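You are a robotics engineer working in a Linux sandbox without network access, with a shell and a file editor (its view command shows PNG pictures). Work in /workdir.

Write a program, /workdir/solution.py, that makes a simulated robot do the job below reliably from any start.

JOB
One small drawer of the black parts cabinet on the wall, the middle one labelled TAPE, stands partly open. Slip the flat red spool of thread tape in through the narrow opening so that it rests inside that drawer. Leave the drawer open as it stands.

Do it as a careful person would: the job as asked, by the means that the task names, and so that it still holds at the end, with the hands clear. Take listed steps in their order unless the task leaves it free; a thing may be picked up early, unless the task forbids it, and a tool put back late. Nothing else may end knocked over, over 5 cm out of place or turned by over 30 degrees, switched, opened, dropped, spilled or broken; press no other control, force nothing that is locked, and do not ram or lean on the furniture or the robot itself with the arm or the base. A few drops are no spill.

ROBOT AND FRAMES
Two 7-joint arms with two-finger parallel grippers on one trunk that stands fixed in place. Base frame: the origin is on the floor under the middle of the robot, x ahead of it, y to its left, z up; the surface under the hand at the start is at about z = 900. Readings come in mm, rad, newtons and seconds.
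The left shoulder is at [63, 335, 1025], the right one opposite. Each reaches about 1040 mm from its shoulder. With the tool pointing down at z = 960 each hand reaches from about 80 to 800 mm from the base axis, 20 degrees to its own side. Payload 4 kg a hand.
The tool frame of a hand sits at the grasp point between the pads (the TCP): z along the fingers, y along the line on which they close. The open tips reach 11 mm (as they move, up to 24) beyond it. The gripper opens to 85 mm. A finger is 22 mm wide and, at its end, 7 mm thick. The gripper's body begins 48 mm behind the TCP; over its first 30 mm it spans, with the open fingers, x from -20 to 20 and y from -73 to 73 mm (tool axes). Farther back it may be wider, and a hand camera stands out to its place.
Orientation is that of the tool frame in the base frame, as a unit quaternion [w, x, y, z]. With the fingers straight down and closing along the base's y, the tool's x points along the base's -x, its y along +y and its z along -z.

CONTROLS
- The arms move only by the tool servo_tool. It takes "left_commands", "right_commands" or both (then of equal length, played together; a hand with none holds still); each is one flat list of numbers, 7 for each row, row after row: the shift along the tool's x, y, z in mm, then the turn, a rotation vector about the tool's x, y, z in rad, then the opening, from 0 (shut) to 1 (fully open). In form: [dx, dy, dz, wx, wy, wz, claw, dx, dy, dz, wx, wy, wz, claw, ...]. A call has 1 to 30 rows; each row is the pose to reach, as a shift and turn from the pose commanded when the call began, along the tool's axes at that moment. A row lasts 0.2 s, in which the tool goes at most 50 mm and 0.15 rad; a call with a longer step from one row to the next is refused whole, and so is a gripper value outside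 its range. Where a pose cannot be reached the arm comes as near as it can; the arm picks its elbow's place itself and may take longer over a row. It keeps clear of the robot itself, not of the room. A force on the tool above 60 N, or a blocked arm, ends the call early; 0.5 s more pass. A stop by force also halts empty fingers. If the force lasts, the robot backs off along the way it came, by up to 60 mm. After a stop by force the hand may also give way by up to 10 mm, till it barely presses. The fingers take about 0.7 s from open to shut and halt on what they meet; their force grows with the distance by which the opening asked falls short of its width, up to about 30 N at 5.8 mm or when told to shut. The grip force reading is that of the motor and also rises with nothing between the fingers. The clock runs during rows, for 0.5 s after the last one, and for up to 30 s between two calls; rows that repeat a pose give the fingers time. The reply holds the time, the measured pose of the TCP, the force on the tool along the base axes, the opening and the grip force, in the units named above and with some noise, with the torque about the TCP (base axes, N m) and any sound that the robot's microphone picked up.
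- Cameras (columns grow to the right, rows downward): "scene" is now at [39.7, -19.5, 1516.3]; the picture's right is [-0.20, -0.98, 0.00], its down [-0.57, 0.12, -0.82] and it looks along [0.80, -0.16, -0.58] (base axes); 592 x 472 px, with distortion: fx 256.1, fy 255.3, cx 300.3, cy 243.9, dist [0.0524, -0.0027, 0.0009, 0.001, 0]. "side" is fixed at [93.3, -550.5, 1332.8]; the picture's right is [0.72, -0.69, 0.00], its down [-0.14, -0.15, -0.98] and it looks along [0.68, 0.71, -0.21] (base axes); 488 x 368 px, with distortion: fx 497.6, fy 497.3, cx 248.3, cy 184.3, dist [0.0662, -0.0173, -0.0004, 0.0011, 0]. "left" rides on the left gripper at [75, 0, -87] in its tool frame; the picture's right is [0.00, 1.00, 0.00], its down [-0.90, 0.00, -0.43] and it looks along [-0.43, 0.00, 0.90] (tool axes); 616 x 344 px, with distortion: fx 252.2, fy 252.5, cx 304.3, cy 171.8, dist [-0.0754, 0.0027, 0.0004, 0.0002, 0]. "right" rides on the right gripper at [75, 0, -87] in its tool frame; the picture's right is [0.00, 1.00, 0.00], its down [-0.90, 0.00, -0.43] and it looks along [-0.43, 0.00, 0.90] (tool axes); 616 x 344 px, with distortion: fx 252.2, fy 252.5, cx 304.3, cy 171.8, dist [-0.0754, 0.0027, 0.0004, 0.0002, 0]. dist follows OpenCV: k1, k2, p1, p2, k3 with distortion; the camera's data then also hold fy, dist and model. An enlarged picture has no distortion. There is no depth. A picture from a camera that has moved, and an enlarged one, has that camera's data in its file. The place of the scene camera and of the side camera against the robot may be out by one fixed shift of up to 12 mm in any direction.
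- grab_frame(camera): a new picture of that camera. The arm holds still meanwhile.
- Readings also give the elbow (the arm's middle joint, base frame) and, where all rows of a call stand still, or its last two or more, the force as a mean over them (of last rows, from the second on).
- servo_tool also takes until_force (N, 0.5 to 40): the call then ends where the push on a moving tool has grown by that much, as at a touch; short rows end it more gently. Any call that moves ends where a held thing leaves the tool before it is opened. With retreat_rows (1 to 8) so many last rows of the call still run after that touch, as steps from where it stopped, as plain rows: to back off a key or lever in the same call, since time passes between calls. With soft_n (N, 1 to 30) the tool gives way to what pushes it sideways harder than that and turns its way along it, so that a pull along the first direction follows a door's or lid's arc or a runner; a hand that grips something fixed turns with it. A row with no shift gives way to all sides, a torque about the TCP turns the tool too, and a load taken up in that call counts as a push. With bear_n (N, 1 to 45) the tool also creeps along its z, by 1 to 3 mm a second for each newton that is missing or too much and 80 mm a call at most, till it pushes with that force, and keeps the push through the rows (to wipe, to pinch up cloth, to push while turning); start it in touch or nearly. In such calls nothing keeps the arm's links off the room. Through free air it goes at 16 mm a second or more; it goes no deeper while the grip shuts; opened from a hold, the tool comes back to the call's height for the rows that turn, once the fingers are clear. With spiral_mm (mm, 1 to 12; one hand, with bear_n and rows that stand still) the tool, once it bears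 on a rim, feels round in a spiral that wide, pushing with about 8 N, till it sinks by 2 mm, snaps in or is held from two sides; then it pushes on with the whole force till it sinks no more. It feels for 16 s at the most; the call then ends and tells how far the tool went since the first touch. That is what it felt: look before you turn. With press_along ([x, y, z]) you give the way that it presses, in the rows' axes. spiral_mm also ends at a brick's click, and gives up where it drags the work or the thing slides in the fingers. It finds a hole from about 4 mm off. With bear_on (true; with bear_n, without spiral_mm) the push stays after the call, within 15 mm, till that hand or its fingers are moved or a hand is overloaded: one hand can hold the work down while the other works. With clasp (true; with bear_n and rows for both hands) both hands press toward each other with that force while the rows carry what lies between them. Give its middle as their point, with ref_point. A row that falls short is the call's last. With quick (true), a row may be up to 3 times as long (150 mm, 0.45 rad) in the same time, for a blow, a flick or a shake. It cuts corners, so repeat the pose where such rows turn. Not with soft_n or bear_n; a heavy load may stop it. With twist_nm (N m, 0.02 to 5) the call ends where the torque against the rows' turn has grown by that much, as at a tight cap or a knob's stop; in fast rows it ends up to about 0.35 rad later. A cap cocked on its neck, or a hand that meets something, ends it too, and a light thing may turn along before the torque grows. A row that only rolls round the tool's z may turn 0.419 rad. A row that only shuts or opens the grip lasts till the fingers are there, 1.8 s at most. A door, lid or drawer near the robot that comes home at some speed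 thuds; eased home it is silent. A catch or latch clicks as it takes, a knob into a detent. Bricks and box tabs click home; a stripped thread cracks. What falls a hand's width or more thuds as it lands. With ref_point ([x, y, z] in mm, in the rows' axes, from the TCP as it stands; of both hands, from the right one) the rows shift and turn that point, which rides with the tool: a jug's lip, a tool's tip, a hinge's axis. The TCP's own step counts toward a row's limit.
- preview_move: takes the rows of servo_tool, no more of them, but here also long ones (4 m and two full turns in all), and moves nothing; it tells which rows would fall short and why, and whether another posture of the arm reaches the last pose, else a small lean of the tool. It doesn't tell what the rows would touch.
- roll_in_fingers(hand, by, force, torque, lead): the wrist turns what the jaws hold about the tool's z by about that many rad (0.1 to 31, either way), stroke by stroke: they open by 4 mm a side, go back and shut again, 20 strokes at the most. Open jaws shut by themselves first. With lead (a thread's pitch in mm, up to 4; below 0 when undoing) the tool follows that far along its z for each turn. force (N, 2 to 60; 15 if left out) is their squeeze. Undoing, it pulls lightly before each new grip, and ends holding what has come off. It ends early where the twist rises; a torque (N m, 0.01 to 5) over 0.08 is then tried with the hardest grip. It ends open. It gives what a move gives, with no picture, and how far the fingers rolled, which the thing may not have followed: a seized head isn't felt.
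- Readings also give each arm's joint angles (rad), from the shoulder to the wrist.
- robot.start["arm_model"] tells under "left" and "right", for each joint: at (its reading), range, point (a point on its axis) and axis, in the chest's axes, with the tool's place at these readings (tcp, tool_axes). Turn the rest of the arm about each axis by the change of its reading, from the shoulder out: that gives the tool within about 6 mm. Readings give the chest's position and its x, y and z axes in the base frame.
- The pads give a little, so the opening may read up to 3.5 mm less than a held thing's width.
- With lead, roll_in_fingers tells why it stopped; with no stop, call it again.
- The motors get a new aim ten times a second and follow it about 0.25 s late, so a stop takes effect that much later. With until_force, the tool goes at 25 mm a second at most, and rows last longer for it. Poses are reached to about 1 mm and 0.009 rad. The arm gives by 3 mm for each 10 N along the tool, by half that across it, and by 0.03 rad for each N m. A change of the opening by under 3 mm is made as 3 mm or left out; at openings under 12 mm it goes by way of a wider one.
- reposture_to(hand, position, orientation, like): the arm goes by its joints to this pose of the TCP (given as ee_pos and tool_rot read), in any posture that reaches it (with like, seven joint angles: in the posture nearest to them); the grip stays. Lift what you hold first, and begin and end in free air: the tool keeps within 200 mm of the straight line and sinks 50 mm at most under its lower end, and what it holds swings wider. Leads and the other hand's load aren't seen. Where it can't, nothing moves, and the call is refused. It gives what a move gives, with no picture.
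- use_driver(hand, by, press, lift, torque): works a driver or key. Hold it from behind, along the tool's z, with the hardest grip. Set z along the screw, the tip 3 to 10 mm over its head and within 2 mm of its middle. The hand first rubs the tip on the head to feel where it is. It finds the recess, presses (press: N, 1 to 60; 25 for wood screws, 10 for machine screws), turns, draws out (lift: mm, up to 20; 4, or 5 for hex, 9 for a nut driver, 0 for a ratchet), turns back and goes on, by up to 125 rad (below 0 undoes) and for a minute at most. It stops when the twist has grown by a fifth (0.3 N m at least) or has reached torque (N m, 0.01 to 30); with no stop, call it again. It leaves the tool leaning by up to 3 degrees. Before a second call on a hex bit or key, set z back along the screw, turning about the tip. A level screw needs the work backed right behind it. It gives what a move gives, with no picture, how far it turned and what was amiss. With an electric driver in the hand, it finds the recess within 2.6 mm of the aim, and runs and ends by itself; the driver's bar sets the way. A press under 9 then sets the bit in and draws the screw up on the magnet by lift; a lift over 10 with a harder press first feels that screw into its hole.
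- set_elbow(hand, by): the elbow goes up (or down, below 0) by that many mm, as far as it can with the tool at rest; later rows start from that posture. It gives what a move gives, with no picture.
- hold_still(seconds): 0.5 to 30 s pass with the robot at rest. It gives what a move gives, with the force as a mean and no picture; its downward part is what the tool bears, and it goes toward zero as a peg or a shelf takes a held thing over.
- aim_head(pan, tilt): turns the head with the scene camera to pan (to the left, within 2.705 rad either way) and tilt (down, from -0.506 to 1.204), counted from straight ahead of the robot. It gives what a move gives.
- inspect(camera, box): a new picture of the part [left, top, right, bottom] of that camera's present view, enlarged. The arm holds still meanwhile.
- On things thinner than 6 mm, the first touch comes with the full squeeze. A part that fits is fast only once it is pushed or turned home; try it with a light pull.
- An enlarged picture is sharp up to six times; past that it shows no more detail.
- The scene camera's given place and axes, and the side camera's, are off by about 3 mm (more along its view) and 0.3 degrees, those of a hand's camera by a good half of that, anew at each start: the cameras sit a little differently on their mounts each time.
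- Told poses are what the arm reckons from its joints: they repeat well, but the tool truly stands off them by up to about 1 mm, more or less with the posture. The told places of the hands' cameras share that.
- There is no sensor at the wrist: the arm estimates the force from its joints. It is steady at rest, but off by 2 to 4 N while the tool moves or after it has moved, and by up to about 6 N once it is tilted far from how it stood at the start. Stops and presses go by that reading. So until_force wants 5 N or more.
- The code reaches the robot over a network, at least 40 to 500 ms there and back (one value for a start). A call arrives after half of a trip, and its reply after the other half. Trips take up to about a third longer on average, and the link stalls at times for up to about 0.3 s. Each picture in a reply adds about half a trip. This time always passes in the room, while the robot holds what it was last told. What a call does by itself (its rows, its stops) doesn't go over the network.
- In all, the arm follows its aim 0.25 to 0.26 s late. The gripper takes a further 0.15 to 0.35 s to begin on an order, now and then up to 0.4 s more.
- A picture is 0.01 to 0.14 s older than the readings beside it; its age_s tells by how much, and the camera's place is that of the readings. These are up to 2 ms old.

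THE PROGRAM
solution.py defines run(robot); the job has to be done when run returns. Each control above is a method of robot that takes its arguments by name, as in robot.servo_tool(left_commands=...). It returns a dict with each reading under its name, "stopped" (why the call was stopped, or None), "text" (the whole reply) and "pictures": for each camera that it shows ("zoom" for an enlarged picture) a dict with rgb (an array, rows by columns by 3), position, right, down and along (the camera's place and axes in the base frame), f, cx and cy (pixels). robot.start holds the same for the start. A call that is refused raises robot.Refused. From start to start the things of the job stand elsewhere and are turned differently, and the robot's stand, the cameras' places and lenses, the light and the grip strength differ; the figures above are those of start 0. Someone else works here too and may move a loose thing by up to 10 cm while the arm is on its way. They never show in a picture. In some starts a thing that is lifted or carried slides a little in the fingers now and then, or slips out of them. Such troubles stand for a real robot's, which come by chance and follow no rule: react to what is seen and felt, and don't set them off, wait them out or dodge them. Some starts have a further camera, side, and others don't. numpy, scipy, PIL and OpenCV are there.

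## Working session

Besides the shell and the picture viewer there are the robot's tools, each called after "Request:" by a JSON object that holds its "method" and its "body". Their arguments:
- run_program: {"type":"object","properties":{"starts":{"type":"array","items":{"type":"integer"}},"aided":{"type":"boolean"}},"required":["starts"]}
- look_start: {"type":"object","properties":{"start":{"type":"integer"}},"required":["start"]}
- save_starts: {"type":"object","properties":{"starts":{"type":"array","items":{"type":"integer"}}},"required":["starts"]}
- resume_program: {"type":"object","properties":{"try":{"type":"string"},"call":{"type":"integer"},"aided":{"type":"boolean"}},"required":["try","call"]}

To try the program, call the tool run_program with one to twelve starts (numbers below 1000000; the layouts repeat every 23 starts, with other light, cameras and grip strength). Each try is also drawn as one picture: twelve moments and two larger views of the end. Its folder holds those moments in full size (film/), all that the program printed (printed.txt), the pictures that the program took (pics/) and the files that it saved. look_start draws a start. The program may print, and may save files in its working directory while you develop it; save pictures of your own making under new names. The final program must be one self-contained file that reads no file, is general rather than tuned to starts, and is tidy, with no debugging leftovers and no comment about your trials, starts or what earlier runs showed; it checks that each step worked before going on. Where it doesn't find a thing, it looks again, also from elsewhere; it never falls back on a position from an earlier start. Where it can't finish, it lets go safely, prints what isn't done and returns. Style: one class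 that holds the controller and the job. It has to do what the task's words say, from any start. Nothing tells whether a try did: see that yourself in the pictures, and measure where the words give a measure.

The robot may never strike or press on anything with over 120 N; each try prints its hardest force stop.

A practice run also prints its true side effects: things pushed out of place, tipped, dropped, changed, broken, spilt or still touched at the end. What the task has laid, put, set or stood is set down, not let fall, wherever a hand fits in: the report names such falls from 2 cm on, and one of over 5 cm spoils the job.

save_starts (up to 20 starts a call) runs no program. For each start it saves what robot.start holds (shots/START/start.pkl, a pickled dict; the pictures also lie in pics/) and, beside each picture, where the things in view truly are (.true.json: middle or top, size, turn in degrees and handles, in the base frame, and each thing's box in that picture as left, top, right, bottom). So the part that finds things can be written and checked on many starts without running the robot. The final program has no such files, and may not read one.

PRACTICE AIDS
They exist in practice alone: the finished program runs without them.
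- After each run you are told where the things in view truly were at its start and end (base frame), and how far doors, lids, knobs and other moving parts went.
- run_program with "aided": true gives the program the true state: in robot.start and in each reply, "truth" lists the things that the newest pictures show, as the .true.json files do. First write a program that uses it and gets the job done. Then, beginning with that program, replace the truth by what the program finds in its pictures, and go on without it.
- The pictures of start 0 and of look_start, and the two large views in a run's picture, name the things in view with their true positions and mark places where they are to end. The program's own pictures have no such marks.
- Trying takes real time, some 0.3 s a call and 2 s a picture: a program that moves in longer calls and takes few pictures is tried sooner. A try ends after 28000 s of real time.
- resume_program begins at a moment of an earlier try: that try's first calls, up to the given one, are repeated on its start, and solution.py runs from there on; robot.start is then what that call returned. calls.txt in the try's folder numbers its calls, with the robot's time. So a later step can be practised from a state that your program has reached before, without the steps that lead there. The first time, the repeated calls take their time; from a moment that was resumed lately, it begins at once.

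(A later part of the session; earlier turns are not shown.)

```bash
cd /workdir; sed -n 481,1000p dev/main.py; cat dev/dbg.py; cat dev/ed.py
```

```text
            if out is None:
                continue
            reading = np.array([*pose[0], out])
            if last is not None and np.abs(reading - last).max() < 3:
                self.drawer_out = out
                return
            last = reading
        raise RuntimeError("the open TAPE drawer could not be measured")

    # ------------------------------------------------------------------ the spool

    @staticmethod
    def red_blobs(picture, join):
        """Outlines of the red things in a picture, largest first; parts join px apart are one."""
        rgb = cv2.GaussianBlur(picture["rgb"].astype(np.float32), (0, 0), 0.7)
        white = np.median(rgb[rgb[..., 2] >= np.percentile(rgb[..., 2], 85)], axis=0) + 1
        red, green, blue = np.moveaxis(rgb * white.mean() / white, 2, 0)
        mask = (red > 1.4 * np.maximum(green, blue) + 12) & (green - blue < 0.25 * (red - blue))
        size = 2 * int(join / 2) + 1
        joined = cv2.dilate(mask.astype(np.uint8), np.ones((size, size), np.uint8))
        labels = cv2.connectedComponents(joined)[1] * mask
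        areas = np.bincount(labels.ravel())[1:]
        return [cv2.convexHull(np.argwhere(labels.T == i + 1).astype(np.float32))[:, 0]
                for i in np.argsort(-areas)[:12] if areas[i] > 20]

    def bearing(self, picture, outline):
        """The direction in which a blob lies, and how far off it is if it is the spool."""
        rays = self.rays(picture, outline)
        width = np.linalg.norm(rays[:, None] - rays, axis=-1).max()
        middle = (outline.min(0) + outline.max(0)) / 2
        return self.rays(picture, middle)[0], 2 * SPOOL_RADIUS / width + SPOOL_HALF

    def spool_guesses(self, picture):
        """Places within reach where the picture shows something red of the spool's size."""
        guesses = []
        for outline in self.red_blobs(picture, 3):
            ray, by_size = self.bearing(picture, outline)
            distance = (picture["position"][2] - COUNTER_Z - SPOOL_HALF) / max(-ray[2], 0.01)
            place = picture["position"] + distance * ray
            mismatch = abs(np.log(distance / by_size))
            if mismatch < 0.5 and self.reachable((place, self.tool_axes(25, self.heading(place)))):
                guesses.append((mismatch, place))
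        return [place for _, place in sorted(guesses, key=lambda guess: guess[0])]

    def fit_spool(self, picture, near, axis, within):
        """Fit the spool to the red blob nearest to near. Returns (middle, axis) or None."""
        eye = picture["position"]
        expected = np.linalg.norm(near - eye)
        blobs = []
        for outline in self.red_blobs(picture, picture["f"] * 2 * SPOOL_HALF / expected):
            ray, distance = self.bearing(picture, outline)
            off = np.linalg.norm(eye + expected * ray - near)
            if off < within and 0.6 < distance / expected < 1.6:
                blobs.append((off, eye + distance * ray))
        for _, middle in sorted(blobs, key=lambda blob: blob[0]):
            edge_distance = self.edge_distances(picture, middle)
            best = min((self.fit_rims(eye, edge_distance, start, axis) for start in (middle, near)),
                       key=lambda fit: fit[0])
            if best[0] > 0.3:
                tilts = [self.axes_about(axis) @ self.turn("ZY", angles) @ UP
                         for angles in itertools.product(range(0, 360, 30), (25, 55, 88))]
                fits = [self.fit_rims(eye, edge_distance, middle, tilted) for tilted in tilts]
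                best = min([(best[0] - 0.05, *best[1:]), *fits], key=lambda fit: fit[0])
            if best[0] < 0.5:
                return best[1:]
        return None

    def edge_distances(self, picture, middle):
        """A function that tells how far (mm) points near middle appear from the nearest edge."""
        step, half = 0.4, 110
        pixel = (middle - picture["position"]) @ picture["along"] / picture["f"]
        scale = pixel / step
        shift = half - scale * self.project(picture, middle)
        patch = cv2.warpAffine(picture["rgb"], np.column_stack([scale * np.eye(2), shift]),
                               (2 * half, 2 * half), flags=cv2.INTER_CUBIC,
                               borderMode=cv2.BORDER_REPLICATE)
        patch = cv2.GaussianBlur(np.log(patch.astype(np.float32) + 70), (0, 0), 1.2)
        down, right = (1000 * np.hypot(1.2, scale) * slope for slope in np.gradient(patch, axis=(0, 1)))
        edges = cv2.Canny(right.astype(np.int16), down.astype(np.int16), 24, 48, L2gradient=True)
        distances = step * cv2.distanceTransform(255 - edges, cv2.DIST_L2, cv2.DIST_MASK_PRECISE)
        return lambda points: self.sample(
            distances, scale * self.project(picture, points) + shift, cval=10.0)

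    def fit_rims(self, eye, edge_distance, middle, axis):
        """Move the spool till its rims lie on edges. Returns a misfit (0 to 1), middle and axis."""
        def pose_of(v):
            return middle + v[:3], frame @ Rotation.from_rotvec([v[3], v[4], 0]).as_matrix()

        outer, inner = self.rings(SPOOL_RADIUS, [0]), self.rings(HOLE_RADIUS, [0], 36)
        for tolerance in (2.0, 0.8, 0.4):
            frame = self.axes_about(axis if axis @ (eye - middle) > 0 else -axis)
            far = np.vstack([outer, inner]) - SPOOL_HALF * UP
            sight = self.local(eye, (middle, frame)) - far
            crossing = np.linalg.norm((far + sight * 2 * SPOOL_HALF / sight[:, 2:])[:, :2], axis=1)
            shown = np.r_[crossing[:len(outer)] > SPOOL_RADIUS, crossing[len(outer):] < HOLE_RADIUS]
            rims = np.vstack([far + 2 * SPOOL_HALF * UP, far[shown]])
            fit = least_squares(lambda v: edge_distance(self.placed(rims, pose_of(v))), np.zeros(5),
                                loss="cauchy", f_scale=tolerance, x_scale=[1, 1, 1, 0.03, 0.03],
                                max_nfev=15)
            middle, frame = pose_of(fit.x)
            axis = frame[:, 2]
        return np.minimum(fit.fun, 1).mean(), middle, axis

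    def see_spool(self, near, axis, within):
        """Measure the spool with the hand's camera. Returns it (or None) and the picture."""
        picture = self.look()
        spool = self.fit_spool(picture, near, axis, within)
        if spool:
            spool = self.fit_spool(self.look_closely(picture, spool[0]), spool[0], axis, 20)
        return spool, picture

    def spool_view(self, place):
        """The steepest pose from which the hand's camera sees a place and what is around it."""
        points = self.hand_points(FULL_OPENING)[::3]
        for pitch in range(75, 5, -5):
            axes = self.tool_axes(pitch, self.heading(place))
            sight = axes @ self.turn("y", 12 - CAMERA_TILT) @ UP
            camera = place - 320 * sight
            pose = camera - axes @ CAMERA_IN_TOOL, axes
            if (self.reachable(pose, 25) and self.clearance(self.placed(points, pose)) > 30
                    and self.clearance(np.linspace(camera, place, 40)) > 25):
                return pose
        return None

    def search_places(self):
        """Yield places where the spool may lie, looking from ever more viewpoints."""
        for camera in self.robot.start["pictures"]:
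            yield from self.spool_guesses(self.look(camera))[:2]
        self.travel(self.home)
        for pan, tilt in ((0.0, 0.7), (0.5, 0.8), (-0.6, 0.8)):
            self.robot.aim_head(pan=pan, tilt=tilt)
            yield from self.spool_guesses(self.look("scene"))[:2]
        self.robot.aim_head(pan=0.0, tilt=0.6)
        for aside, depth in itertools.product((0, 220, -220), (-80, -300, -520)):
            place = self.placed([depth, aside, 0], self.cabinet)
            yield np.array([place[0], place[1], COUNTER_Z + SPOOL_HALF])

    def find_spool(self):
        """Bring the hand's camera over the spool. Returns the spool and that picture."""
        for place in self.search_places():
            for _ in range(3):
                view = self.spool_view(place)
                if view is None:
                    break
                self.travel(view)
                spool, picture = self.see_spool(place, UP, 220)
                if spool is None:
                    break
                if np.linalg.norm(spool[0] - place) < 35:
                    return spool, picture
                place = spool[0]
        raise RuntimeError("the red spool was not found within reach")

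    def free_room(self, picture, middle, axis):
        """A function that tells how far points are, seen from above, from the spool's neighbours."""
        shade = cv2.GaussianBlur(np.log(picture["rgb"].astype(np.float32) + 20), (0, 0), 1.0)
        edges = (np.hypot(*np.gradient(shade, axis=(0, 1))).max(2) > 0.04).astype(np.uint8)
        spool = self.spool_points(middle, axis)
        outline = cv2.convexHull(self.project(picture, spool).round().astype(np.int32))
        cv2.fillConvexPoly(edges, outline, 0)
        cv2.polylines(edges, [outline], True, 0, 11)
        _, labels, stats, _ = cv2.connectedComponentsWithStats(edges)
        edges[stats[labels, cv2.CC_STAT_AREA] < 40] = 0

        foot = np.array([middle[0], middle[1], spool[:, 2].min()])
        ways, radii = self.rings(1, [0], 180), np.arange(SPOOL_RADIUS, 220)
        pixels = self.project(picture, foot + radii[:, None, None] * ways)
        blocked = self.sample(edges.astype(np.float32), pixels, cval=1) > 0.5
        blocked[-1] = True
        free = radii[blocked.argmax(0)]
        neighbours = cKDTree(free[:, None] * ways[:, :2])

        def room(points):
            flat = points[:, :2] - foot[:2]
            way = np.round(np.arctan2(flat[:, 1], flat[:, 0]) * len(ways) / (2 * np.pi)).astype(int)
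            return neighbours.query(flat)[0] * np.sign(free[way] - np.linalg.norm(flat, axis=1))
        return room

    def check_hold(self):
        """Measure how the spool sits in the fingers. Tells whether it is still there."""
        if not self.grips_spool():
            self.held = None
            return False
        pose = self.pose()
        spool, _ = self.see_spool(self.placed(self.held[0], pose), pose[1] @ self.held[1], 40)
        if spool and np.linalg.norm(self.local(spool[0], pose) - self.held[0]) < 25:
            self.held = self.local(spool[0], pose), spool[1] @ pose[1]
        return True

    def over_tray(self, middle):
        x, y, _ = self.local(middle, self.cabinet)
        return 0 < x + self.drawer_out < DRAWER_DEPTH and abs(y) < DRAWER_HALF_WIDTH

    def spool_in_drawer(self):
        """Look down into the drawer, then deep into it, for the spool."""
        tray = self.placed([-self.drawer_out / 3, 0, SPOOL_HALF], self.cabinet)
        axes = self.tool_axes(25, self.heading(tray))
        above = self.placed([-self.drawer_out, 0, FRONT_HEIGHT + 60], self.cabinet), axes
        for view in (above, self.cabinet_view(250)):
            self.travel(view)
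            spool, _ = self.see_spool(tray, UP, 110)
            if spool and self.over_tray(spool[0]) and abs(spool[0][2] - tray[2]) < SPOOL_RADIUS:
                return True
        return False

    # ------------------------------------------------------------------ planning

    def grasp_pose(self, middle, axis, axes):
        """The pose nearest to axes that has the spool's diameter low between the fingertips."""
        closing = self.unit(axes[:, 1] - (axes[:, 1] @ axis) * axis)
        along = self.unit(axes[:, 2] - (axes[:, 2] @ closing) * closing)
        axes = np.column_stack([np.cross(closing, along), closing, along])
        height = middle[2] - self.spool_points(middle, axis)[:, 2].min()
        below_axis, over_counter = 5.0, 1.5
        spare = (height - over_counter - abs(closing[2]) * (SPOOL_RADIUS + 14)
                 - PAD_HALF * abs(axes[2, 0]) + below_axis * axes[2, 0])
        depth = np.clip(spare / max(-along[2], 0.2), 1.5, 9)
        return middle - axes @ [-below_axis, 0, self.tip_reach(2 * SPOOL_RADIUS) - depth], axes

    @staticmethod
    def hover_pose(grasp):
        return grasp[0] - 30 * grasp[1][:, 2] + 10 * UP, grasp[1]

    def can_grasp(self, grasp, points):
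        return all(self.reachable(pose) and self.clearance(self.placed(points, pose)) > 15
                   for pose in (grasp, self.hover_pose(grasp)))

    def plan_grasp(self, middle, axis, room):
        """The steepest grasp that keeps the hand off the cabinet and the spool's neighbours."""
        points = self.hand_points(APPROACH_OPENING)[::3]
        options = []
        for pitch, swing in itertools.product(range(STEEPEST_GRASP, 20, -5), range(-100, 101, 10)):
            axes = self.tool_axes(pitch, self.heading(middle) + swing)
            skew = abs(axes[:, 1] @ axis)
            if skew > 0.2 or abs(swing) * np.cos(np.radians(pitch)) > 30:
                continue
            grasp = self.grasp_pose(middle, axis, axes)
            hand = self.placed(points, grasp)
            hand = hand[hand[:, 2] < middle[2] + 95]
            space = (room(hand) + 0.5 * np.maximum(hand[:, 2] - middle[2] - 15, 0)).min()
            merit = 4 * min(space, 8) + min(space, 20) + pitch - 0.05 * abs(swing) - 100 * skew
            options.append((merit, grasp))
        options.sort(key=lambda option: -option[0])
        return next((grasp for _, grasp in options if self.can_grasp(grasp, points)), None)

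    def plan_rest_spot(self, middle, axis, room):
        """The free place near the spool where it could be gripped most steeply."""
        points = self.hand_points(APPROACH_OPENING)[::3]
        here = np.array([*middle[:2], self.spool_points(middle, axis)[:, 2].min() + SPOOL_HALF])
        spots = here + np.vstack([self.rings(radius, [0], 24) for radius in range(20, 170, 20)])
        spots = [here, *spots[room(spots) > 2 * SPOOL_RADIUS]]
        for pitch, spot in itertools.product(range(STEEPEST_GRASP, 30, -10), spots):
            grasp = self.grasp_pose(spot, UP, self.tool_axes(pitch, self.heading(spot)))
            if self.can_grasp(grasp, points):
                return spot
        return here

    def lowest_pose(self, axes, x, y, points, margin):
        """The pose that has the spool's middle over (x, y) in the drawer, as low as it can go."""
        position = self.placed([x, y, 0], self.cabinet) - axes @ self.held[0]
        spool = self.local(self.placed(self.spool_points(*self.held), (position, axes)), self.cabinet)
        points = self.local(self.placed(points, (position, axes)), self.cabinet)
        lift = 1.0 - points[:, 2].min()
        for low, high in self.drawer_boxes():
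            outside = np.maximum(np.maximum(low - points, points - high)[:, :2], 0)
            slack = margin ** 2 - (outside ** 2).sum(1)
            over = slack > 0
            lift = np.max(high[2] + np.sqrt(slack[over]) - points[over, 2], initial=lift)
        return (position + lift * UP, axes), lift + spool[:, 2].min()

    def plan_release(self, margin):
        """Poses from above the drawer down to the release, and the gap left under the spool."""
        points = self.moving_points(RELEASE_OPENING)
        into, across = self.cabinet[1][:, 0], self.cabinet[1][:, 1]
        nearest = max(-self.drawer_out + 50, -45)
        options = []
        for swing, lean, x, y in itertools.product((-4, 0, 4), (0.7, 0.85, 1.0),
                                                   nearest + np.arange(-16, 29, 4), (-6, 0, 6)):
            yaw = self.heading(self.cabinet[0]) + swing
            for pitch in np.arange(50, 10, -0.5):
                axes = self.tool_axes(pitch, yaw)
                along_front = np.degrees(np.arctan(-(axes[:, 0] @ across) / (axes[:, 1] @ across)))
                axes = self.tool_axes(pitch, yaw, lean * along_front)
                on_floor = self.placed([x, y, SPOOL_HALF], self.cabinet) - axes @ self.held[0]
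                if not self.reachable((on_floor, axes), 6):
                    continue
                pose, gap = self.lowest_pose(axes, x, y, points, margin)
                if self.reachable(pose, 6):
                    options.append((gap + 0.1 * x + 0.03 * abs(y) - 0.1 * pitch, gap, pose))
                    break
        for _, gap, release in sorted(options, key=lambda option: option[0]):
            entry = self.backed(release, 22)
            rise = FRONT_HEIGHT + 15 - gap
            above = (release[0] + rise * UP - 45 * into,
                     Rotation.from_rotvec(-0.07 * across).as_matrix() @ release[1])
            if (self.path_clearance([entry, release], points, 5) > margin - 0.7
                    and self.path_clearance([above, entry], points, 5) > margin - 0.7):
                return [above, entry, self.backed(release, 5), release], gap
        return None, np.inf

    # ------------------------------------------------------------------ the job

    def prepare(self):
        """Clear the head's view, find the cabinet and turn the nearer hand's camera toward it."""
        for hand in ("left", "right"):
            position, axes = self.pose(hand)
            shoulder = self.shoulder(hand)
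            swing = np.degrees(np.arctan2(*(position - shoulder)[1::-1]))
            aside = np.array([shoulder[0] + 320, 0.95 * shoulder[1], position[2]])
            self.move((aside, self.turn("z", -swing) @ axes), hand=hand)
        self.find_cabinet()
        self.hand = "left" if self.cabinet[0][1] > 40 else "right"

        position, axes = self.pose()
        model = self.robot.start["arm_model"][self.hand]
        sense = -np.sign(model["axis"][6][2] * self.state[self.hand + "_joint angles"][6])
        facing = np.degrees(np.arctan2(axes[1, 0], axes[0, 0]))
        half_turn = sense * (-sense * facing % 360) / 2
        self.home = position + (100, 0, 0), self.tool_axes(65, 0)
        if not (self.move((position + (30, 0, 0), self.turn("z", half_turn) @ axes))
                and self.move(self.home)):
            raise RuntimeError("the hand could not be turned toward the cabinet")
        for view in ((330, 0), (380, 80), (380, -80), (450, 0)):
            self.travel(self.cabinet_view(*view))
            if self.calibrate_camera():
                return
        raise RuntimeError("the hand's camera could not be checked against the fingers")

    def pick(self):
        """Grip the spool and lift it off the counter. Tells whether the hand holds it."""
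        def settled(spool):
            return spool[0], UP if abs(spool[1][2]) > np.cos(np.radians(9)) else spool[1]

        if self.opening < FULL_OPENING:
            self.grip(FULL_OPENING)
        spool, picture = self.find_spool()
        middle, axis = settled(spool)
        room = self.free_room(picture, middle, axis)
        grasp = self.plan_grasp(middle, axis, room)
        if grasp is None:
            raise RuntimeError("the spool lies where the hand can't grip it")
        self.rest_spot = self.plan_rest_spot(middle, axis, room)

        self.opening = APPROACH_OPENING
        hover = self.hover_pose(grasp)
        high = self.backed(hover, 60)
        if self.can_grasp(high, self.hand_points(APPROACH_OPENING)):
            self.travel(high)
        if not self.travel(hover):
            return False
        spool, _ = self.see_spool(middle, axis, 25)
        if spool and np.linalg.norm((spool[0] - middle)[:2]) < 10:
            self.rest_spot[2] += spool[0][2] - middle[2]
            middle, axis = settled(spool)
            grasp = self.grasp_pose(middle, axis, grasp[1])
            hover = self.hover_pose(grasp)
            if self.move(self.between(hover, grasp, 0.5), step=10, guard=10):
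                self.move(grasp, step=4, guard=8)
            spool = self.fit_spool(self.look(), middle, axis, 6)
            if spool and np.linalg.norm(self.pose()[0] - grasp[0]) < 5:
                self.grip(HOLD_OPENING)
                self.held = self.local(middle, self.pose()), axis @ self.pose()[1]
                if not self.grips_spool():
                    self.let_go(APPROACH_OPENING)
        self.move(hover, step=12)
        return self.held is not None and self.check_hold()

    def let_go(self, opening):
        self.grip(opening)
        self.held = None

    def rest_pose(self):
        """The pose that lays the held spool on its rest spot, as flat as the arm can."""
        middle, axis = self.held
        flat = np.degrees(np.arctan2(-axis[2], axis[0])) % 180
        points = self.moving_points(APPROACH_OPENING)
        for pitch in np.arange(min(flat, 95) if 22 < flat < 150 else STEEPEST_GRASP, 15, -3):
            axes = self.tool_axes(pitch, self.heading(self.rest_spot))
            position = self.rest_spot - axes @ middle
            position[2] = self.rest_spot[2] - SPOOL_HALF - (points @ axes[2]).min()
            if self.can_grasp((position, axes), points):
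                break
        return position, axes

    def lay_down(self):
        """Lay the spool back on the counter and lift the hand off it."""
        rest = self.rest_pose()
        hover = self.hover_pose(rest)
        if self.travel(hover) and self.check_hold():
            self.move(self.rest_pose(), step=4, guard=6)
        elif self.grips_spool():
            return
        self.let_go(APPROACH_OPENING)
        self.move(self.hover_pose(self.pose()), step=12)

    def place(self, margin):
        """Carry the spool into the drawer and let go, or lay it down for a better grip."""
        for stage in range(4):
            planned = self.spool_points(*self.held)
            path, gap = self.plan_release(margin)
            if gap > (GENTLE_GAP if self.regrips < 2 else LARGEST_GAP):
                self.regrips += 1
                break
            if stage == 0:
                before = path[0][0] - 100 * self.cabinet[1][:, 0], path[0][1]
                arrived = self.travel(before) and self.move(path[0], step=25)
            else:
                arrived = self.move(path[0], step=10)
            if not self.check_hold():
                return
            slid = cKDTree(planned).query(self.spool_points(*self.held))[0].max()
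            if arrived and slid < 2.5 and self.lower_in(path):
                return
        self.lay_down()

    def lower_in(self, path):
        """Follow the path into the drawer, let go and come back. Tells if the hand is empty."""
        above, entry, almost, release = path
        planned = self.held[0]
        if self.move(entry, step=8, guard=8) and self.check_hold():
            if np.linalg.norm(self.held[0] - planned) < 2.5:
                if self.move(almost, step=4, guard=7):
                    self.move(release, step=2, guard=6)
                if np.linalg.norm(self.pose()[0] - release[0]) < 10:
                    self.let_go(RELEASE_OPENING)
                self.move(entry, step=6)
        self.move(above, step=10)
        return self.held is None or not self.check_hold()

    def work(self):
        self.prepare()
        self.measure_cabinet()
        stood_open = self.drawer_out
        for attempt in range(ATTEMPTS):
            if not self.held and not self.pick():
                continue
            regrips = self.regrips
            self.place(DRAWER_MARGIN + 0.2 * attempt)
            if not self.held and self.regrips == regrips and self.spool_in_drawer():
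                break
        else:
            raise RuntimeError("the spool could not be brought into the drawer")
        self.travel(self.cabinet_view(250))
        stands_open = self.fit_drawer(self.look())
        self.travel(self.home)
        if stands_open is None or abs(stands_open - stood_open) > 5:
            print("The spool rests in the TAPE drawer, but the drawer may not stand as it did.")
        else:
            print("Done: the spool rests in the TAPE drawer, which stands open as it did.")

    def run(self):
        try:
            self.work()
        except (RuntimeError, self.robot.Refused) as trouble:
            print(f"Not done: the spool is not known to rest in the TAPE drawer; {trouble}.")
            if self.held:
                self.lay_down()
            if self.home:
                self.travel(self.home)


def run(robot):
    SpoolJob(robot).run()


# ---- development logger
import time as _t, warnings; warnings.filterwarnings("ignore",message="Gimbal")
np.set_printoptions(precision=1,suppress=True,linewidth=220)
def _f(v):
    if isinstance(v,dict):return 'pic'
    if callable(v):return 'fn'
    if isinstance(v,np.ndarray):
        if v.shape==(3,3):return 'ypr'+str(Rotation.from_matrix(v@np.array([[0,0,1.],[0,-1,0],[1,0,0]])).as_euler('ZYX',degrees=True).round())
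        if v.shape==(3,) and abs(np.linalg.norm(v)-1)<1e-3:return 'ax'+str((v*100).round())
        return str(v) if v.size<8 else 'arr'
    if isinstance(v,(tuple,list)):return '('+','.join(_f(x) for x in v)+')'
    if isinstance(v,float):return '%.2f'%v
    return str(v)
class Spy:
    def __init__(s,r):s.r=r;s.start=r.start;s.Refused=r.Refused;s.truth=None
    def __getattr__(s,n):
        def f(**k):
            r=getattr(s.r,n)(**k)
            t=[t for t in r.pop('truth',None) or [] if t['name']=='thread tape spool']
            if n in('grab_frame',):s.truth=(t[0]['centre'],t[0]['tilt']) if t else None
            if n=='servo_tool':
                x=[l for l in r['text'].split('\n') if not l.startswith(('left','right','chest','head','clock'))]
                if x or r['stopped']:_L('   !!',r['stopped'],x)
            return r
        return f
def _L(*a):
    with open('log.txt','a') as f:print(*a,file=f)
def _wrap(n):
    f=getattr(SpoolJob,n)
    def g(s,*a,**k):
        t=_t.process_time()
        if n in('pick','place','lay_down','lower_in','spool_in_drawer'):_L('>>',n)
        if n=='fit_spool':s._fits=[]
        r=f(s,*a,**k)
        if n=='fit_rims':s._fits.append(r[0]);return r
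        x=''
        h=k.get('hand') or s.hand
        if n=='move':x='err %s F %s q %s el %s op %s'%(s.pose(h)[0]-a[0][0],s.state[h+'_contact_force'],np.array(s.state[h+'_joint angles']),np.array(s.state[h+'_elbow']).round(),s.state[h+'_opening'])
        if n=='fit_spool':x='fit %s n %d true %s'%(_f(float(min(s._fits,default=9))),len(s._fits),s.robot.truth)
        if n=='calibrate_camera':x=s.camera_error
        if n=='grip':x=s.state[h+'_opening'],s.state[h+'_grasp_force'],s.state[h+'_contact_force']
        if n=='check_hold':x=_f(s.held)
        if n=='find_cabinet':x=_f(s.cabinet[0])
        _L('%5.1f'%s.state['clock'],n,_f(a) if n in('move','grip') else '','->',_f(r) if n!='plan_release' else _f((r[0] and r[0][-1],float(r[1]))),x,'cpu %.1f'%(_t.process_time()-t) if _t.process_time()-t>.5 else '')
        return r
    setattr(SpoolJob,n,g)
for _n in 'move grip calibrate_camera find_cabinet fit_cabinet fit_drawer spool_guesses fit_spool fit_rims check_hold spool_in_drawer plan_grasp plan_rest_spot plan_release pick place lay_down lower_in'.split():_wrap(_n)
def run(robot):
    SpoolJob(Spy(robot)).run()
import re
class Ed:
    def __enter__(s):s.s=open('/workdir/dev/main.py').read();return s
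    def __exit__(s,*a):
        if a[0] is None:open('/workdir/dev/main.py','w').write(s.s)
    def rep(s,a,b):
        assert s.s.count(a)==1,(s.s.count(a),a);s.s=s.s.replace(a,b)
    def meth(s,name,new):
        m=re.search(r'(    @staticmethod\n)?    def '+name+r'\(.*?\n\n(?=    @|    def |    # ---|\ndef )',s.s,re.S);assert m,name
        s.s=s.s[:m.start()]+(new.strip('\n')+'\n\n' if new else '')+s.s[m.end():]
```

```bash
cd /workdir; ls runs; cat runs/006_start10/log.txt | cut -c1-220; cat runs/006_start10/printed.txt
```

```text
002_start1
002_start5
003_start5
004_start5
005_start5
005_start6
006_start10
006_start9
  2.3 move (([ 382.9  318.  1254. ],ypr[-144.   90.    0.])) -> True err [-0.4 -0.1  0. ] F [-0.3, 0.5, -0.1] q [ 0.2  0.1  0.2  1.1 -0.   2.   2.5] el [  91.  330. 1444.] op 85.1 
  4.8 move (([ 382.7 -317.8 1254.3],ypr[144.  90.   0.])) -> True err [-0.1 -0.4 -0.4] F [1.1, 0.3, -0.7] q [ 0.2  0.1  0.2  1.1 -0.   2.   2.5] el [  91. -330. 1444.] op 85.1 
  4.8 find_cabinet  -> None [ 991.8  -51.  1094. ] cpu 0.8
 11.1 move (([ 412.6 -318.2 1253.9],ypr[-117.   90.  172.])) -> True err [0.2 0.3 0.2] F [0.1, -0.6, -0.4] q [ 0.2  0.2  0.2  1.  -0.   2.   1.3] el [ 126. -321. 1440.] op 85.1 
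 14.8 move (([ 482.6 -318.2 1253.9],ypr[ 0. 65.  0.])) -> True err [-0.4  0.4  0.4] F [1.1, 0.1, -0.9] q [ 0.3 -0.   0.2  1.3  0.   1.4 -0. ] el [  49. -339. 1445.] op 85.1 
 18.4 move (([ 708.7  -46.8 1243.1],ypr[ 5. 25.  0.])) -> True err [-0.   0.6 -0.5] F [4.0, 1.2, 1.0] q [ 0.8  0.3  0.2  1.4  0.8  0.5 -1. ] el [ 166. -236. 1421.] op 85.1 
 18.4 calibrate_camera  -> True [-0.1 -0.9  2.7] 
 20.4 move (([ 738.7  -46.8 1232.3],ypr[ 5. 25.  0.])) -> True err [ 0.2 -0.5  0.7] F [4.6, 0.0, 0.9] q [ 0.7  0.4  0.2  1.3  0.8  0.5 -1. ] el [ 190. -228. 1412.] op 85.1 
 20.4 fit_cabinet  -> ([ 983.3  -46.  1094.2],ypr[180. -90.   0.])  
 20.4 fit_drawer  -> 94.50  
 22.9 move (([ 780.2  -41.1 1214.5],ypr[ 5. 25.  0.])) -> True err [-0.  -0.1 -0.8] F [4.3, -0.2, 0.2] q [ 0.7  0.5  0.2  1.2  0.8  0.5 -1. ] el [ 225. -209. 1392.] op 85.1 
 22.9 fit_cabinet  -> ([ 983.3  -46.1 1094.5],ypr[180. -90.   0.])  
 22.9 fit_drawer  -> 94.50  
>> pick
 22.9 spool_guesses  -> ([852.1  68.3 907.5])  
 26.8 move (([ 752.    17.3 1101.5],ypr[27. 60. -0.])) -> True err [-0.3 -0.4  0.3] F [1.3, -0.2, -0.6] q [ 0.4  0.9 -0.3  0.5  0.3  1.3 -0.1] el [ 357. -220. 1302.] op 85.1 
 26.8 fit_spool  -> ([841.6  73.3 900.3],ax[ -2.  -1. 100.]) fit 0.27 n 2 true ([840.0, 72.0, 907.0], 0) 
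 26.8 fit_spool  -> ([840.5  72.  904.7],ax[ -1.  -0. 100.]) fit 0.13 n 2 true ([840.0, 72.0, 907.0], 0) 
 26.8 plan_grasp  -> ([835.2  69.2 921.9],ypr[28. 55. -0.])  
 26.8 plan_rest_spot  -> [724.6  40.9 904.7]  
 30.4 move (([ 789.5   45.3 1005.6],ypr[28. 55. -0.])) -> True err [-0.4 -0.4  0.1] F [1.9, 0.2, -0.5] q [ 0.4  0.9 -0.3  0.7  0.3  0.9 -0.1] el [ 374. -215. 1281.] op 67.3 
 32.1 move (([820.   61.2 956.4],ypr[28. 55. -0.])) -> True err [ 0.8  0.1 -0.1] F [2.3, 0.2, -0.1] q [ 0.4  1.1 -0.3  0.6  0.3  0.9 -0.1] el [ 401. -195. 1230.] op 67.3 
 32.1 fit_spool  -> ([840.   72.1 905. ],ax[ -1.   1. 100.]) fit 0.23 n 2 true ([840.0, 72.0, 907.0], 0) 
 32.1 fit_spool  -> ([839.9  71.8 905.4],ax[  1.   1. 100.]) fit 0.12 n 2 true ([840.0, 72.0, 907.0], 0) 
 35.1 move (([827.   65.1 939.9],ypr[28. 55. -0.])) -> True err [-0.2  0.2  0.2] F [3.0, 0.9, -1.1] q [ 0.4  1.1 -0.3  0.6  0.3  0.9 -0.1] el [ 407. -189. 1217.] op 67.3 
 37.4 move (([834.6  69.  922.6],ypr[28. 55. -0.])) -> True err [-0.   0.2 -0.3] F [2.6, 0.8, -0.2] q [ 0.4  1.2 -0.3  0.5  0.3  0.9 -0.1] el [ 415. -182. 1196.] op 67.3 
 37.4 fit_spool  -> ([839.5  72.  905.6],ax[ -0.  -2. 100.]) fit 0.17 n 2 true ([840.0, 72.0, 907.0], 0) 
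 40.2 grip (45.00) -> None (53.3, 27.2, [2.6, 0.6, -0.2]) 
 42.4 move (([819.4  61.1 957.2],ypr[28. 55. -0.])) -> True err [-0.3 -0.5  0.3] F [2.2, 0.4, -1.3] q [ 0.4  1.1 -0.3  0.6  0.3  0.9 -0.1] el [ 401. -195. 1231.] op 53.3 
 42.4 fit_spool  -> ([824.2  64.1 939.8],ax[ -2.  -0. 100.]) fit 0.25 n 2 true ([824.0, 64.0, 942.0], 0) 
 42.4 fit_spool  -> ([824.2  63.9 940.2],ax[ -2.  -0. 100.]) fit 0.20 n 2 true ([824.0, 64.0, 942.0], 0) 
 42.4 check_hold  -> True ([-4.9 -0.5 17.6],ax[ 55.  -1. -83.]) 
 42.4 pick  -> True  cpu 0.7
>> place
 42.4 plan_release  -> (([ 951.7  -51.9 1143.4],ypr[21. 32. 12.]),17.19)  cpu 2.3
 47.5 move (([789.1  60.7 957.5],ypr[28. 55.  0.])) -> True err [-0.   0.2 -0.3] F [2.8, 0.7, -1.6] q [ 0.4  1.  -0.3  0.8  0.3  0.8 -0.2] el [ 381. -202. 1265.] op 53.3 
 50.4 move (([ 788.8  -51.6 1202.7],ypr[21. 28. 10.])) -> True err [-0.4  0.6  0.2] F [4.5, 0.2, -1.3] q [ 0.3  0.5 -0.2  1.2  0.3  0.3 -0.4] el [ 254. -285. 1395.] op 53.3 
 51.8 move (([ 806.7  -51.6 1202.7],ypr[21. 28. 10.])) -> True err [-0.6 -0.8 -0.3] F [4.0, 0.1, -0.2] q [ 0.2  0.5 -0.2  1.2  0.3  0.4 -0.4] el [ 270. -286. 1387.] op 53.3 
 54.2 move (([ 906.7  -51.8 1202.7],ypr[21. 28. 10.])) -> True err [-0.   0.3 -0. ] F [4.3, -1.0, -1.1] q [ 0.2  0.8 -0.3  0.6  0.3  0.6 -0.2] el [ 365. -271. 1309.] op 53.3 
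 54.2 fit_spool  -> ([ 918.4  -45.9 1189.8],ax[-42. -25.  87.]) fit 0.22 n 2 true ([918.0, -46.0, 1191.0], 28) 
 54.2 fit_spool  -> ([ 918.3  -46.1 1190. ],ax[-41. -25.  88.]) fit 0.18 n 2 true ([918.0, -46.0, 1191.0], 28) 
 54.2 check_hold  -> True ([-5.3 -0.1 17.2],ax[ 56.  -1. -83.]) 
>> lower_in
 58.9 move (([ 934.3  -58.7 1155.1],ypr[21. 32. 12.])) -> True err [ 0.1  0.5 -0.3] F [3.9, -0.8, -0.8] q [ 0.2  1.  -0.3  0.4  0.2  0.7 -0.2] el [ 401. -265. 1262.] op 53.3 
 58.9 fit_spool  -> ([ 945.4  -52.4 1141.5],ax[-36. -24.  90.]) fit 0.24 n 2 true ([945.0, -53.0, 1143.0], 25) 
 58.9 fit_spool  -> ([ 945.3  -52.5 1141.8],ax[-35. -25.  90.]) fit 0.18 n 2 true ([945.0, -53.0, 1143.0], 25) 
 58.9 check_hold  -> True ([-4.7 -0.3 17.3],ax[ 56.  -1. -83.]) 
 62.3 move (([ 947.8  -53.5 1146.1],ypr[21. 32. 12.])) -> True err [ 0.  -0.  -0.5] F [4.7, 0.3, -0.3] q [ 0.2  1.1 -0.3  0.3  0.2  0.8 -0.1] el [ 418. -251. 1231.] op 53.3 
 64.1 move (([ 951.7  -51.9 1143.4],ypr[21. 32. 12.])) -> True err [-0.3  0.2  0.5] F [3.3, 0.8, -1.9] q [ 0.2  1.1 -0.3  0.2  0.2  0.8 -0.1] el [ 421. -247. 1224.] op 53.3 
 66.4 grip (61.00) -> None (61.0, 0.1, [3.6, 0.6, -1.7]) 
 68.5 move (([ 934.3  -58.7 1155.1],ypr[21. 32. 12.])) -> True err [0.1 0.  0.2] F [4.1, 0.9, -0.5] q [ 0.2  1.  -0.3  0.4  0.2  0.7 -0.2] el [ 401. -265. 1263.] op 61.0 
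 70.9 move (([ 906.7  -51.8 1202.7],ypr[21. 28. 10.])) -> True err [ 0.2 -0.6 -0.2] F [4.9, -0.5, -1.3] q [ 0.2  0.8 -0.3  0.6  0.3  0.6 -0.2] el [ 364. -270. 1309.] op 61.0 
 70.9 lower_in  -> True  
 70.9 place  -> None  cpu 2.6
>> spool_in_drawer
 72.5 move (([ 888.8  -45.9 1216. ],ypr[18. 25. -0.])) -> True err [-0.5  0.7  0.2] F [4.5, 0.2, -0.3] q [ 0.3  0.7 -0.2  0.8  0.3  0.5 -0.2] el [ 337. -264. 1334.] op 61.0 
 72.5 fit_spool  -> ([ 975.5  -39.  1096. ],ax[ -3.  -1. 100.]) fit 0.18 n 2 true ([972.0, -40.0, 1102.0], 0) 
 72.5 fit_spool  -> ([ 973.4  -39.9 1099.2],ax[ -1.  -0. 100.]) fit 0.12 n 2 true ([972.0, -40.0, 1102.0], 0) 
 72.5 spool_in_drawer  -> True  
 75.9 move (([ 780.3  -41.3 1214.7],ypr[ 5. 25.  0.])) -> True err [ 0.   0.4 -0.1] F [4.9, -0.5, -1.0] q [ 0.7  0.5  0.3  1.2  0.6  0.4 -0.9] el [ 218. -197. 1391.] op 61.0 
 75.9 fit_drawer  -> 95.25  
 80.2 move (([ 482.6 -318.2 1253.9],ypr[ 0. 65.  0.])) -> True err [ 0.5 -0.7 -0.5] F [2.4, -0.4, -0.6] q [ 0.2 -0.   0.2  1.3  0.   1.4 -0. ] el [  52. -338. 1445.] op 61.0 
solution.py:956: UserWarning: Gimbal lock detected. Setting third angle to zero since it is not possible to uniquely determine all angles.
  if isinstance(v,(tuple,list)):return '('+','.join(_f(x) for x in v)+')'
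Done: the spool rests in the TAPE drawer, which stands open as it did.
```

```bash
cd /workdir; ls runs/006_start10 runs/006_start10/pics; cat dev/t6.py; cat dev/geo.py; nproc
```

```text
runs/006_start10:
calls.txt
film
film.png
log.txt
pics
printed.txt
solution.py

runs/006_start10/pics:
000_left.json
000_left.png
000_right.json
000_right.png
000_scene.json
000_scene.png
000_side.json
000_side.png
005_scene.json
005_scene.png
010_right.json
010_right.png
013_right.json
013_right.png
015_right.json
015_right.png
016_scene.json
016_scene.png
018_right.json
018_right.png
019_zoom.json
019_zoom.png
023_right.json
023_right.png
024_zoom.json
024_zoom.png
028_right.json
028_right.png
031_right.json
031_right.png
033_zoom.json
033_zoom.png
039_right.json
039_right.png
040_zoom.json
040_zoom.png
043_right.json
043_right.png
044_zoom.json
044_zoom.png
053_right.json
053_right.png
054_zoom.json
054_zoom.png
056_right.json
056_right.png
import os;os.environ['OPENBLAS_NUM_THREADS']='1'
import pickle,time,numpy as np,json
import main
from main import *
np.set_printoptions(precision=1,suppress=True,linewidth=200)
class Fake:
    def __init__(s,st):s.start=st
    def grab_frame(s,camera):return s.start
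    def aim_head(s,**k):pass
ls=main.least_squares;last=[None]
def spy(*a,**k):last[0]=ls(*a,**k);return last[0]
main.least_squares=spy
E=[];Rz=[]
for i in range(12):
    st=pickle.load(open(f'shots/{i}/start.pkl','rb'));j=SpoolJob(Fake(st))
    tr={t['name']:t for t in json.load(open(f'shots/{i}/pics/000_scene.true.json'))['things']}
    T=np.array(tr['scrubbing brush']['centre'])+[343+30,101,153]
    out=[]
    for h in('left','right'):
        j.hand=h;ok=j.calibrate_camera();E.append(last[0].x);Rz.append(last[0].fun.reshape(6,8).mean(1));out+=[ok,last[0].x,round(np.percentile(np.abs(last[0].fun),80),2)]
    t=time.time();rf=j.refine_cabinet
    def r2(*a):
        r=rf(*a);out.append(round(r[0],2));return r
    j.refine_cabinet=r2
    try:j.find_cabinet()
    except RuntimeError:print(i,*out,'no');continue
    print(i,*out,j.cabinet[0]-T,round(np.degrees(np.arcsin(j.cabinet[1][1,0]))),round(time.time()-t,1),[g-tr['thread tape spool']['centre'] for g in j.spool_guesses(st['pictures']['scene'])])
print(np.mean(E,0),np.std(E,0),np.mean(Rz,0)*10,np.std(Rz,0)*10)
import json,numpy as np,cv2
def load(f):
    p=json.load(open(f+'.json'));p={k:(np.array(v,float) if isinstance(v,list) else v) for k,v in p.items()};p['rgb']=cv2.imread(f+'.png')[:,:,::-1].copy();return p
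def ray(p,u,v):
    K=np.array([[p['f'],0,p['cx']],[0,p.get('fy',p['f']),p['cy']],[0,0,1]])
    x,y=cv2.undistortPoints(np.array([[[u,v]]],float),K,p.get('dist',np.zeros(5)))[0,0]
    d=p['along']+x*p['right']+y*p['down'];return d/np.linalg.norm(d)
def tri(rs):
    A=np.zeros((3,3));b=np.zeros(3)
    for o,d in rs:
        M=np.eye(3)-np.outer(d,d);A+=M;b+=M@o
    X=np.linalg.solve(A,b);return X,[round(float(np.linalg.norm(np.cross(X-o,d))),1) for o,d in rs]
def proj(p,X):
    d=np.asarray(X,float)-p['position'];x=d@p['right']/(d@p['along']);y=d@p['down']/(d@p['along'])
    r2=x*x+y*y;k=p.get('dist',np.zeros(5));s=1+k[0]*r2+k[1]*r2*r2
    return np.stack([p['f']*x*s+p['cx'],p.get('fy',p['f'])*y*s+p['cy']],-1)
import itertools
def box(a,b):
    V=np.array(list(itertools.product(*zip(a,b))),float)
    return [(V[i],V[j]) for i in range(8) for j in range(i) if bin(i^j).count('1')==1]
def circ(c,a,b,r,n=24):
    t=np.linspace(0,2*np.pi,n+1);P=np.array(c,float)+r*(np.outer(np.cos(t),a)+np.outer(np.sin(t),b));return list(zip(P[:-1],P[1:]))
def draw(p,E_,T=np.zeros(3),R=np.eye(3),k=1.6,crop=None):
    im=cv2.resize(p['rgb'],None,fx=k,fy=k,interpolation=cv2.INTER_CUBIC)
    for a,b in E_:
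        q=((proj(p,np.array([a,b])@R.T+T))*k-.5)*16;q=q.astype(int)
        cv2.line(im,tuple(q[0]),tuple(q[1]),(0,255,0),1,cv2.LINE_AA,4)
    if crop: im=im[int(crop[1]*k):int(crop[3]*k),int(crop[0]*k):int(crop[2]*k)]
    return im
2
```

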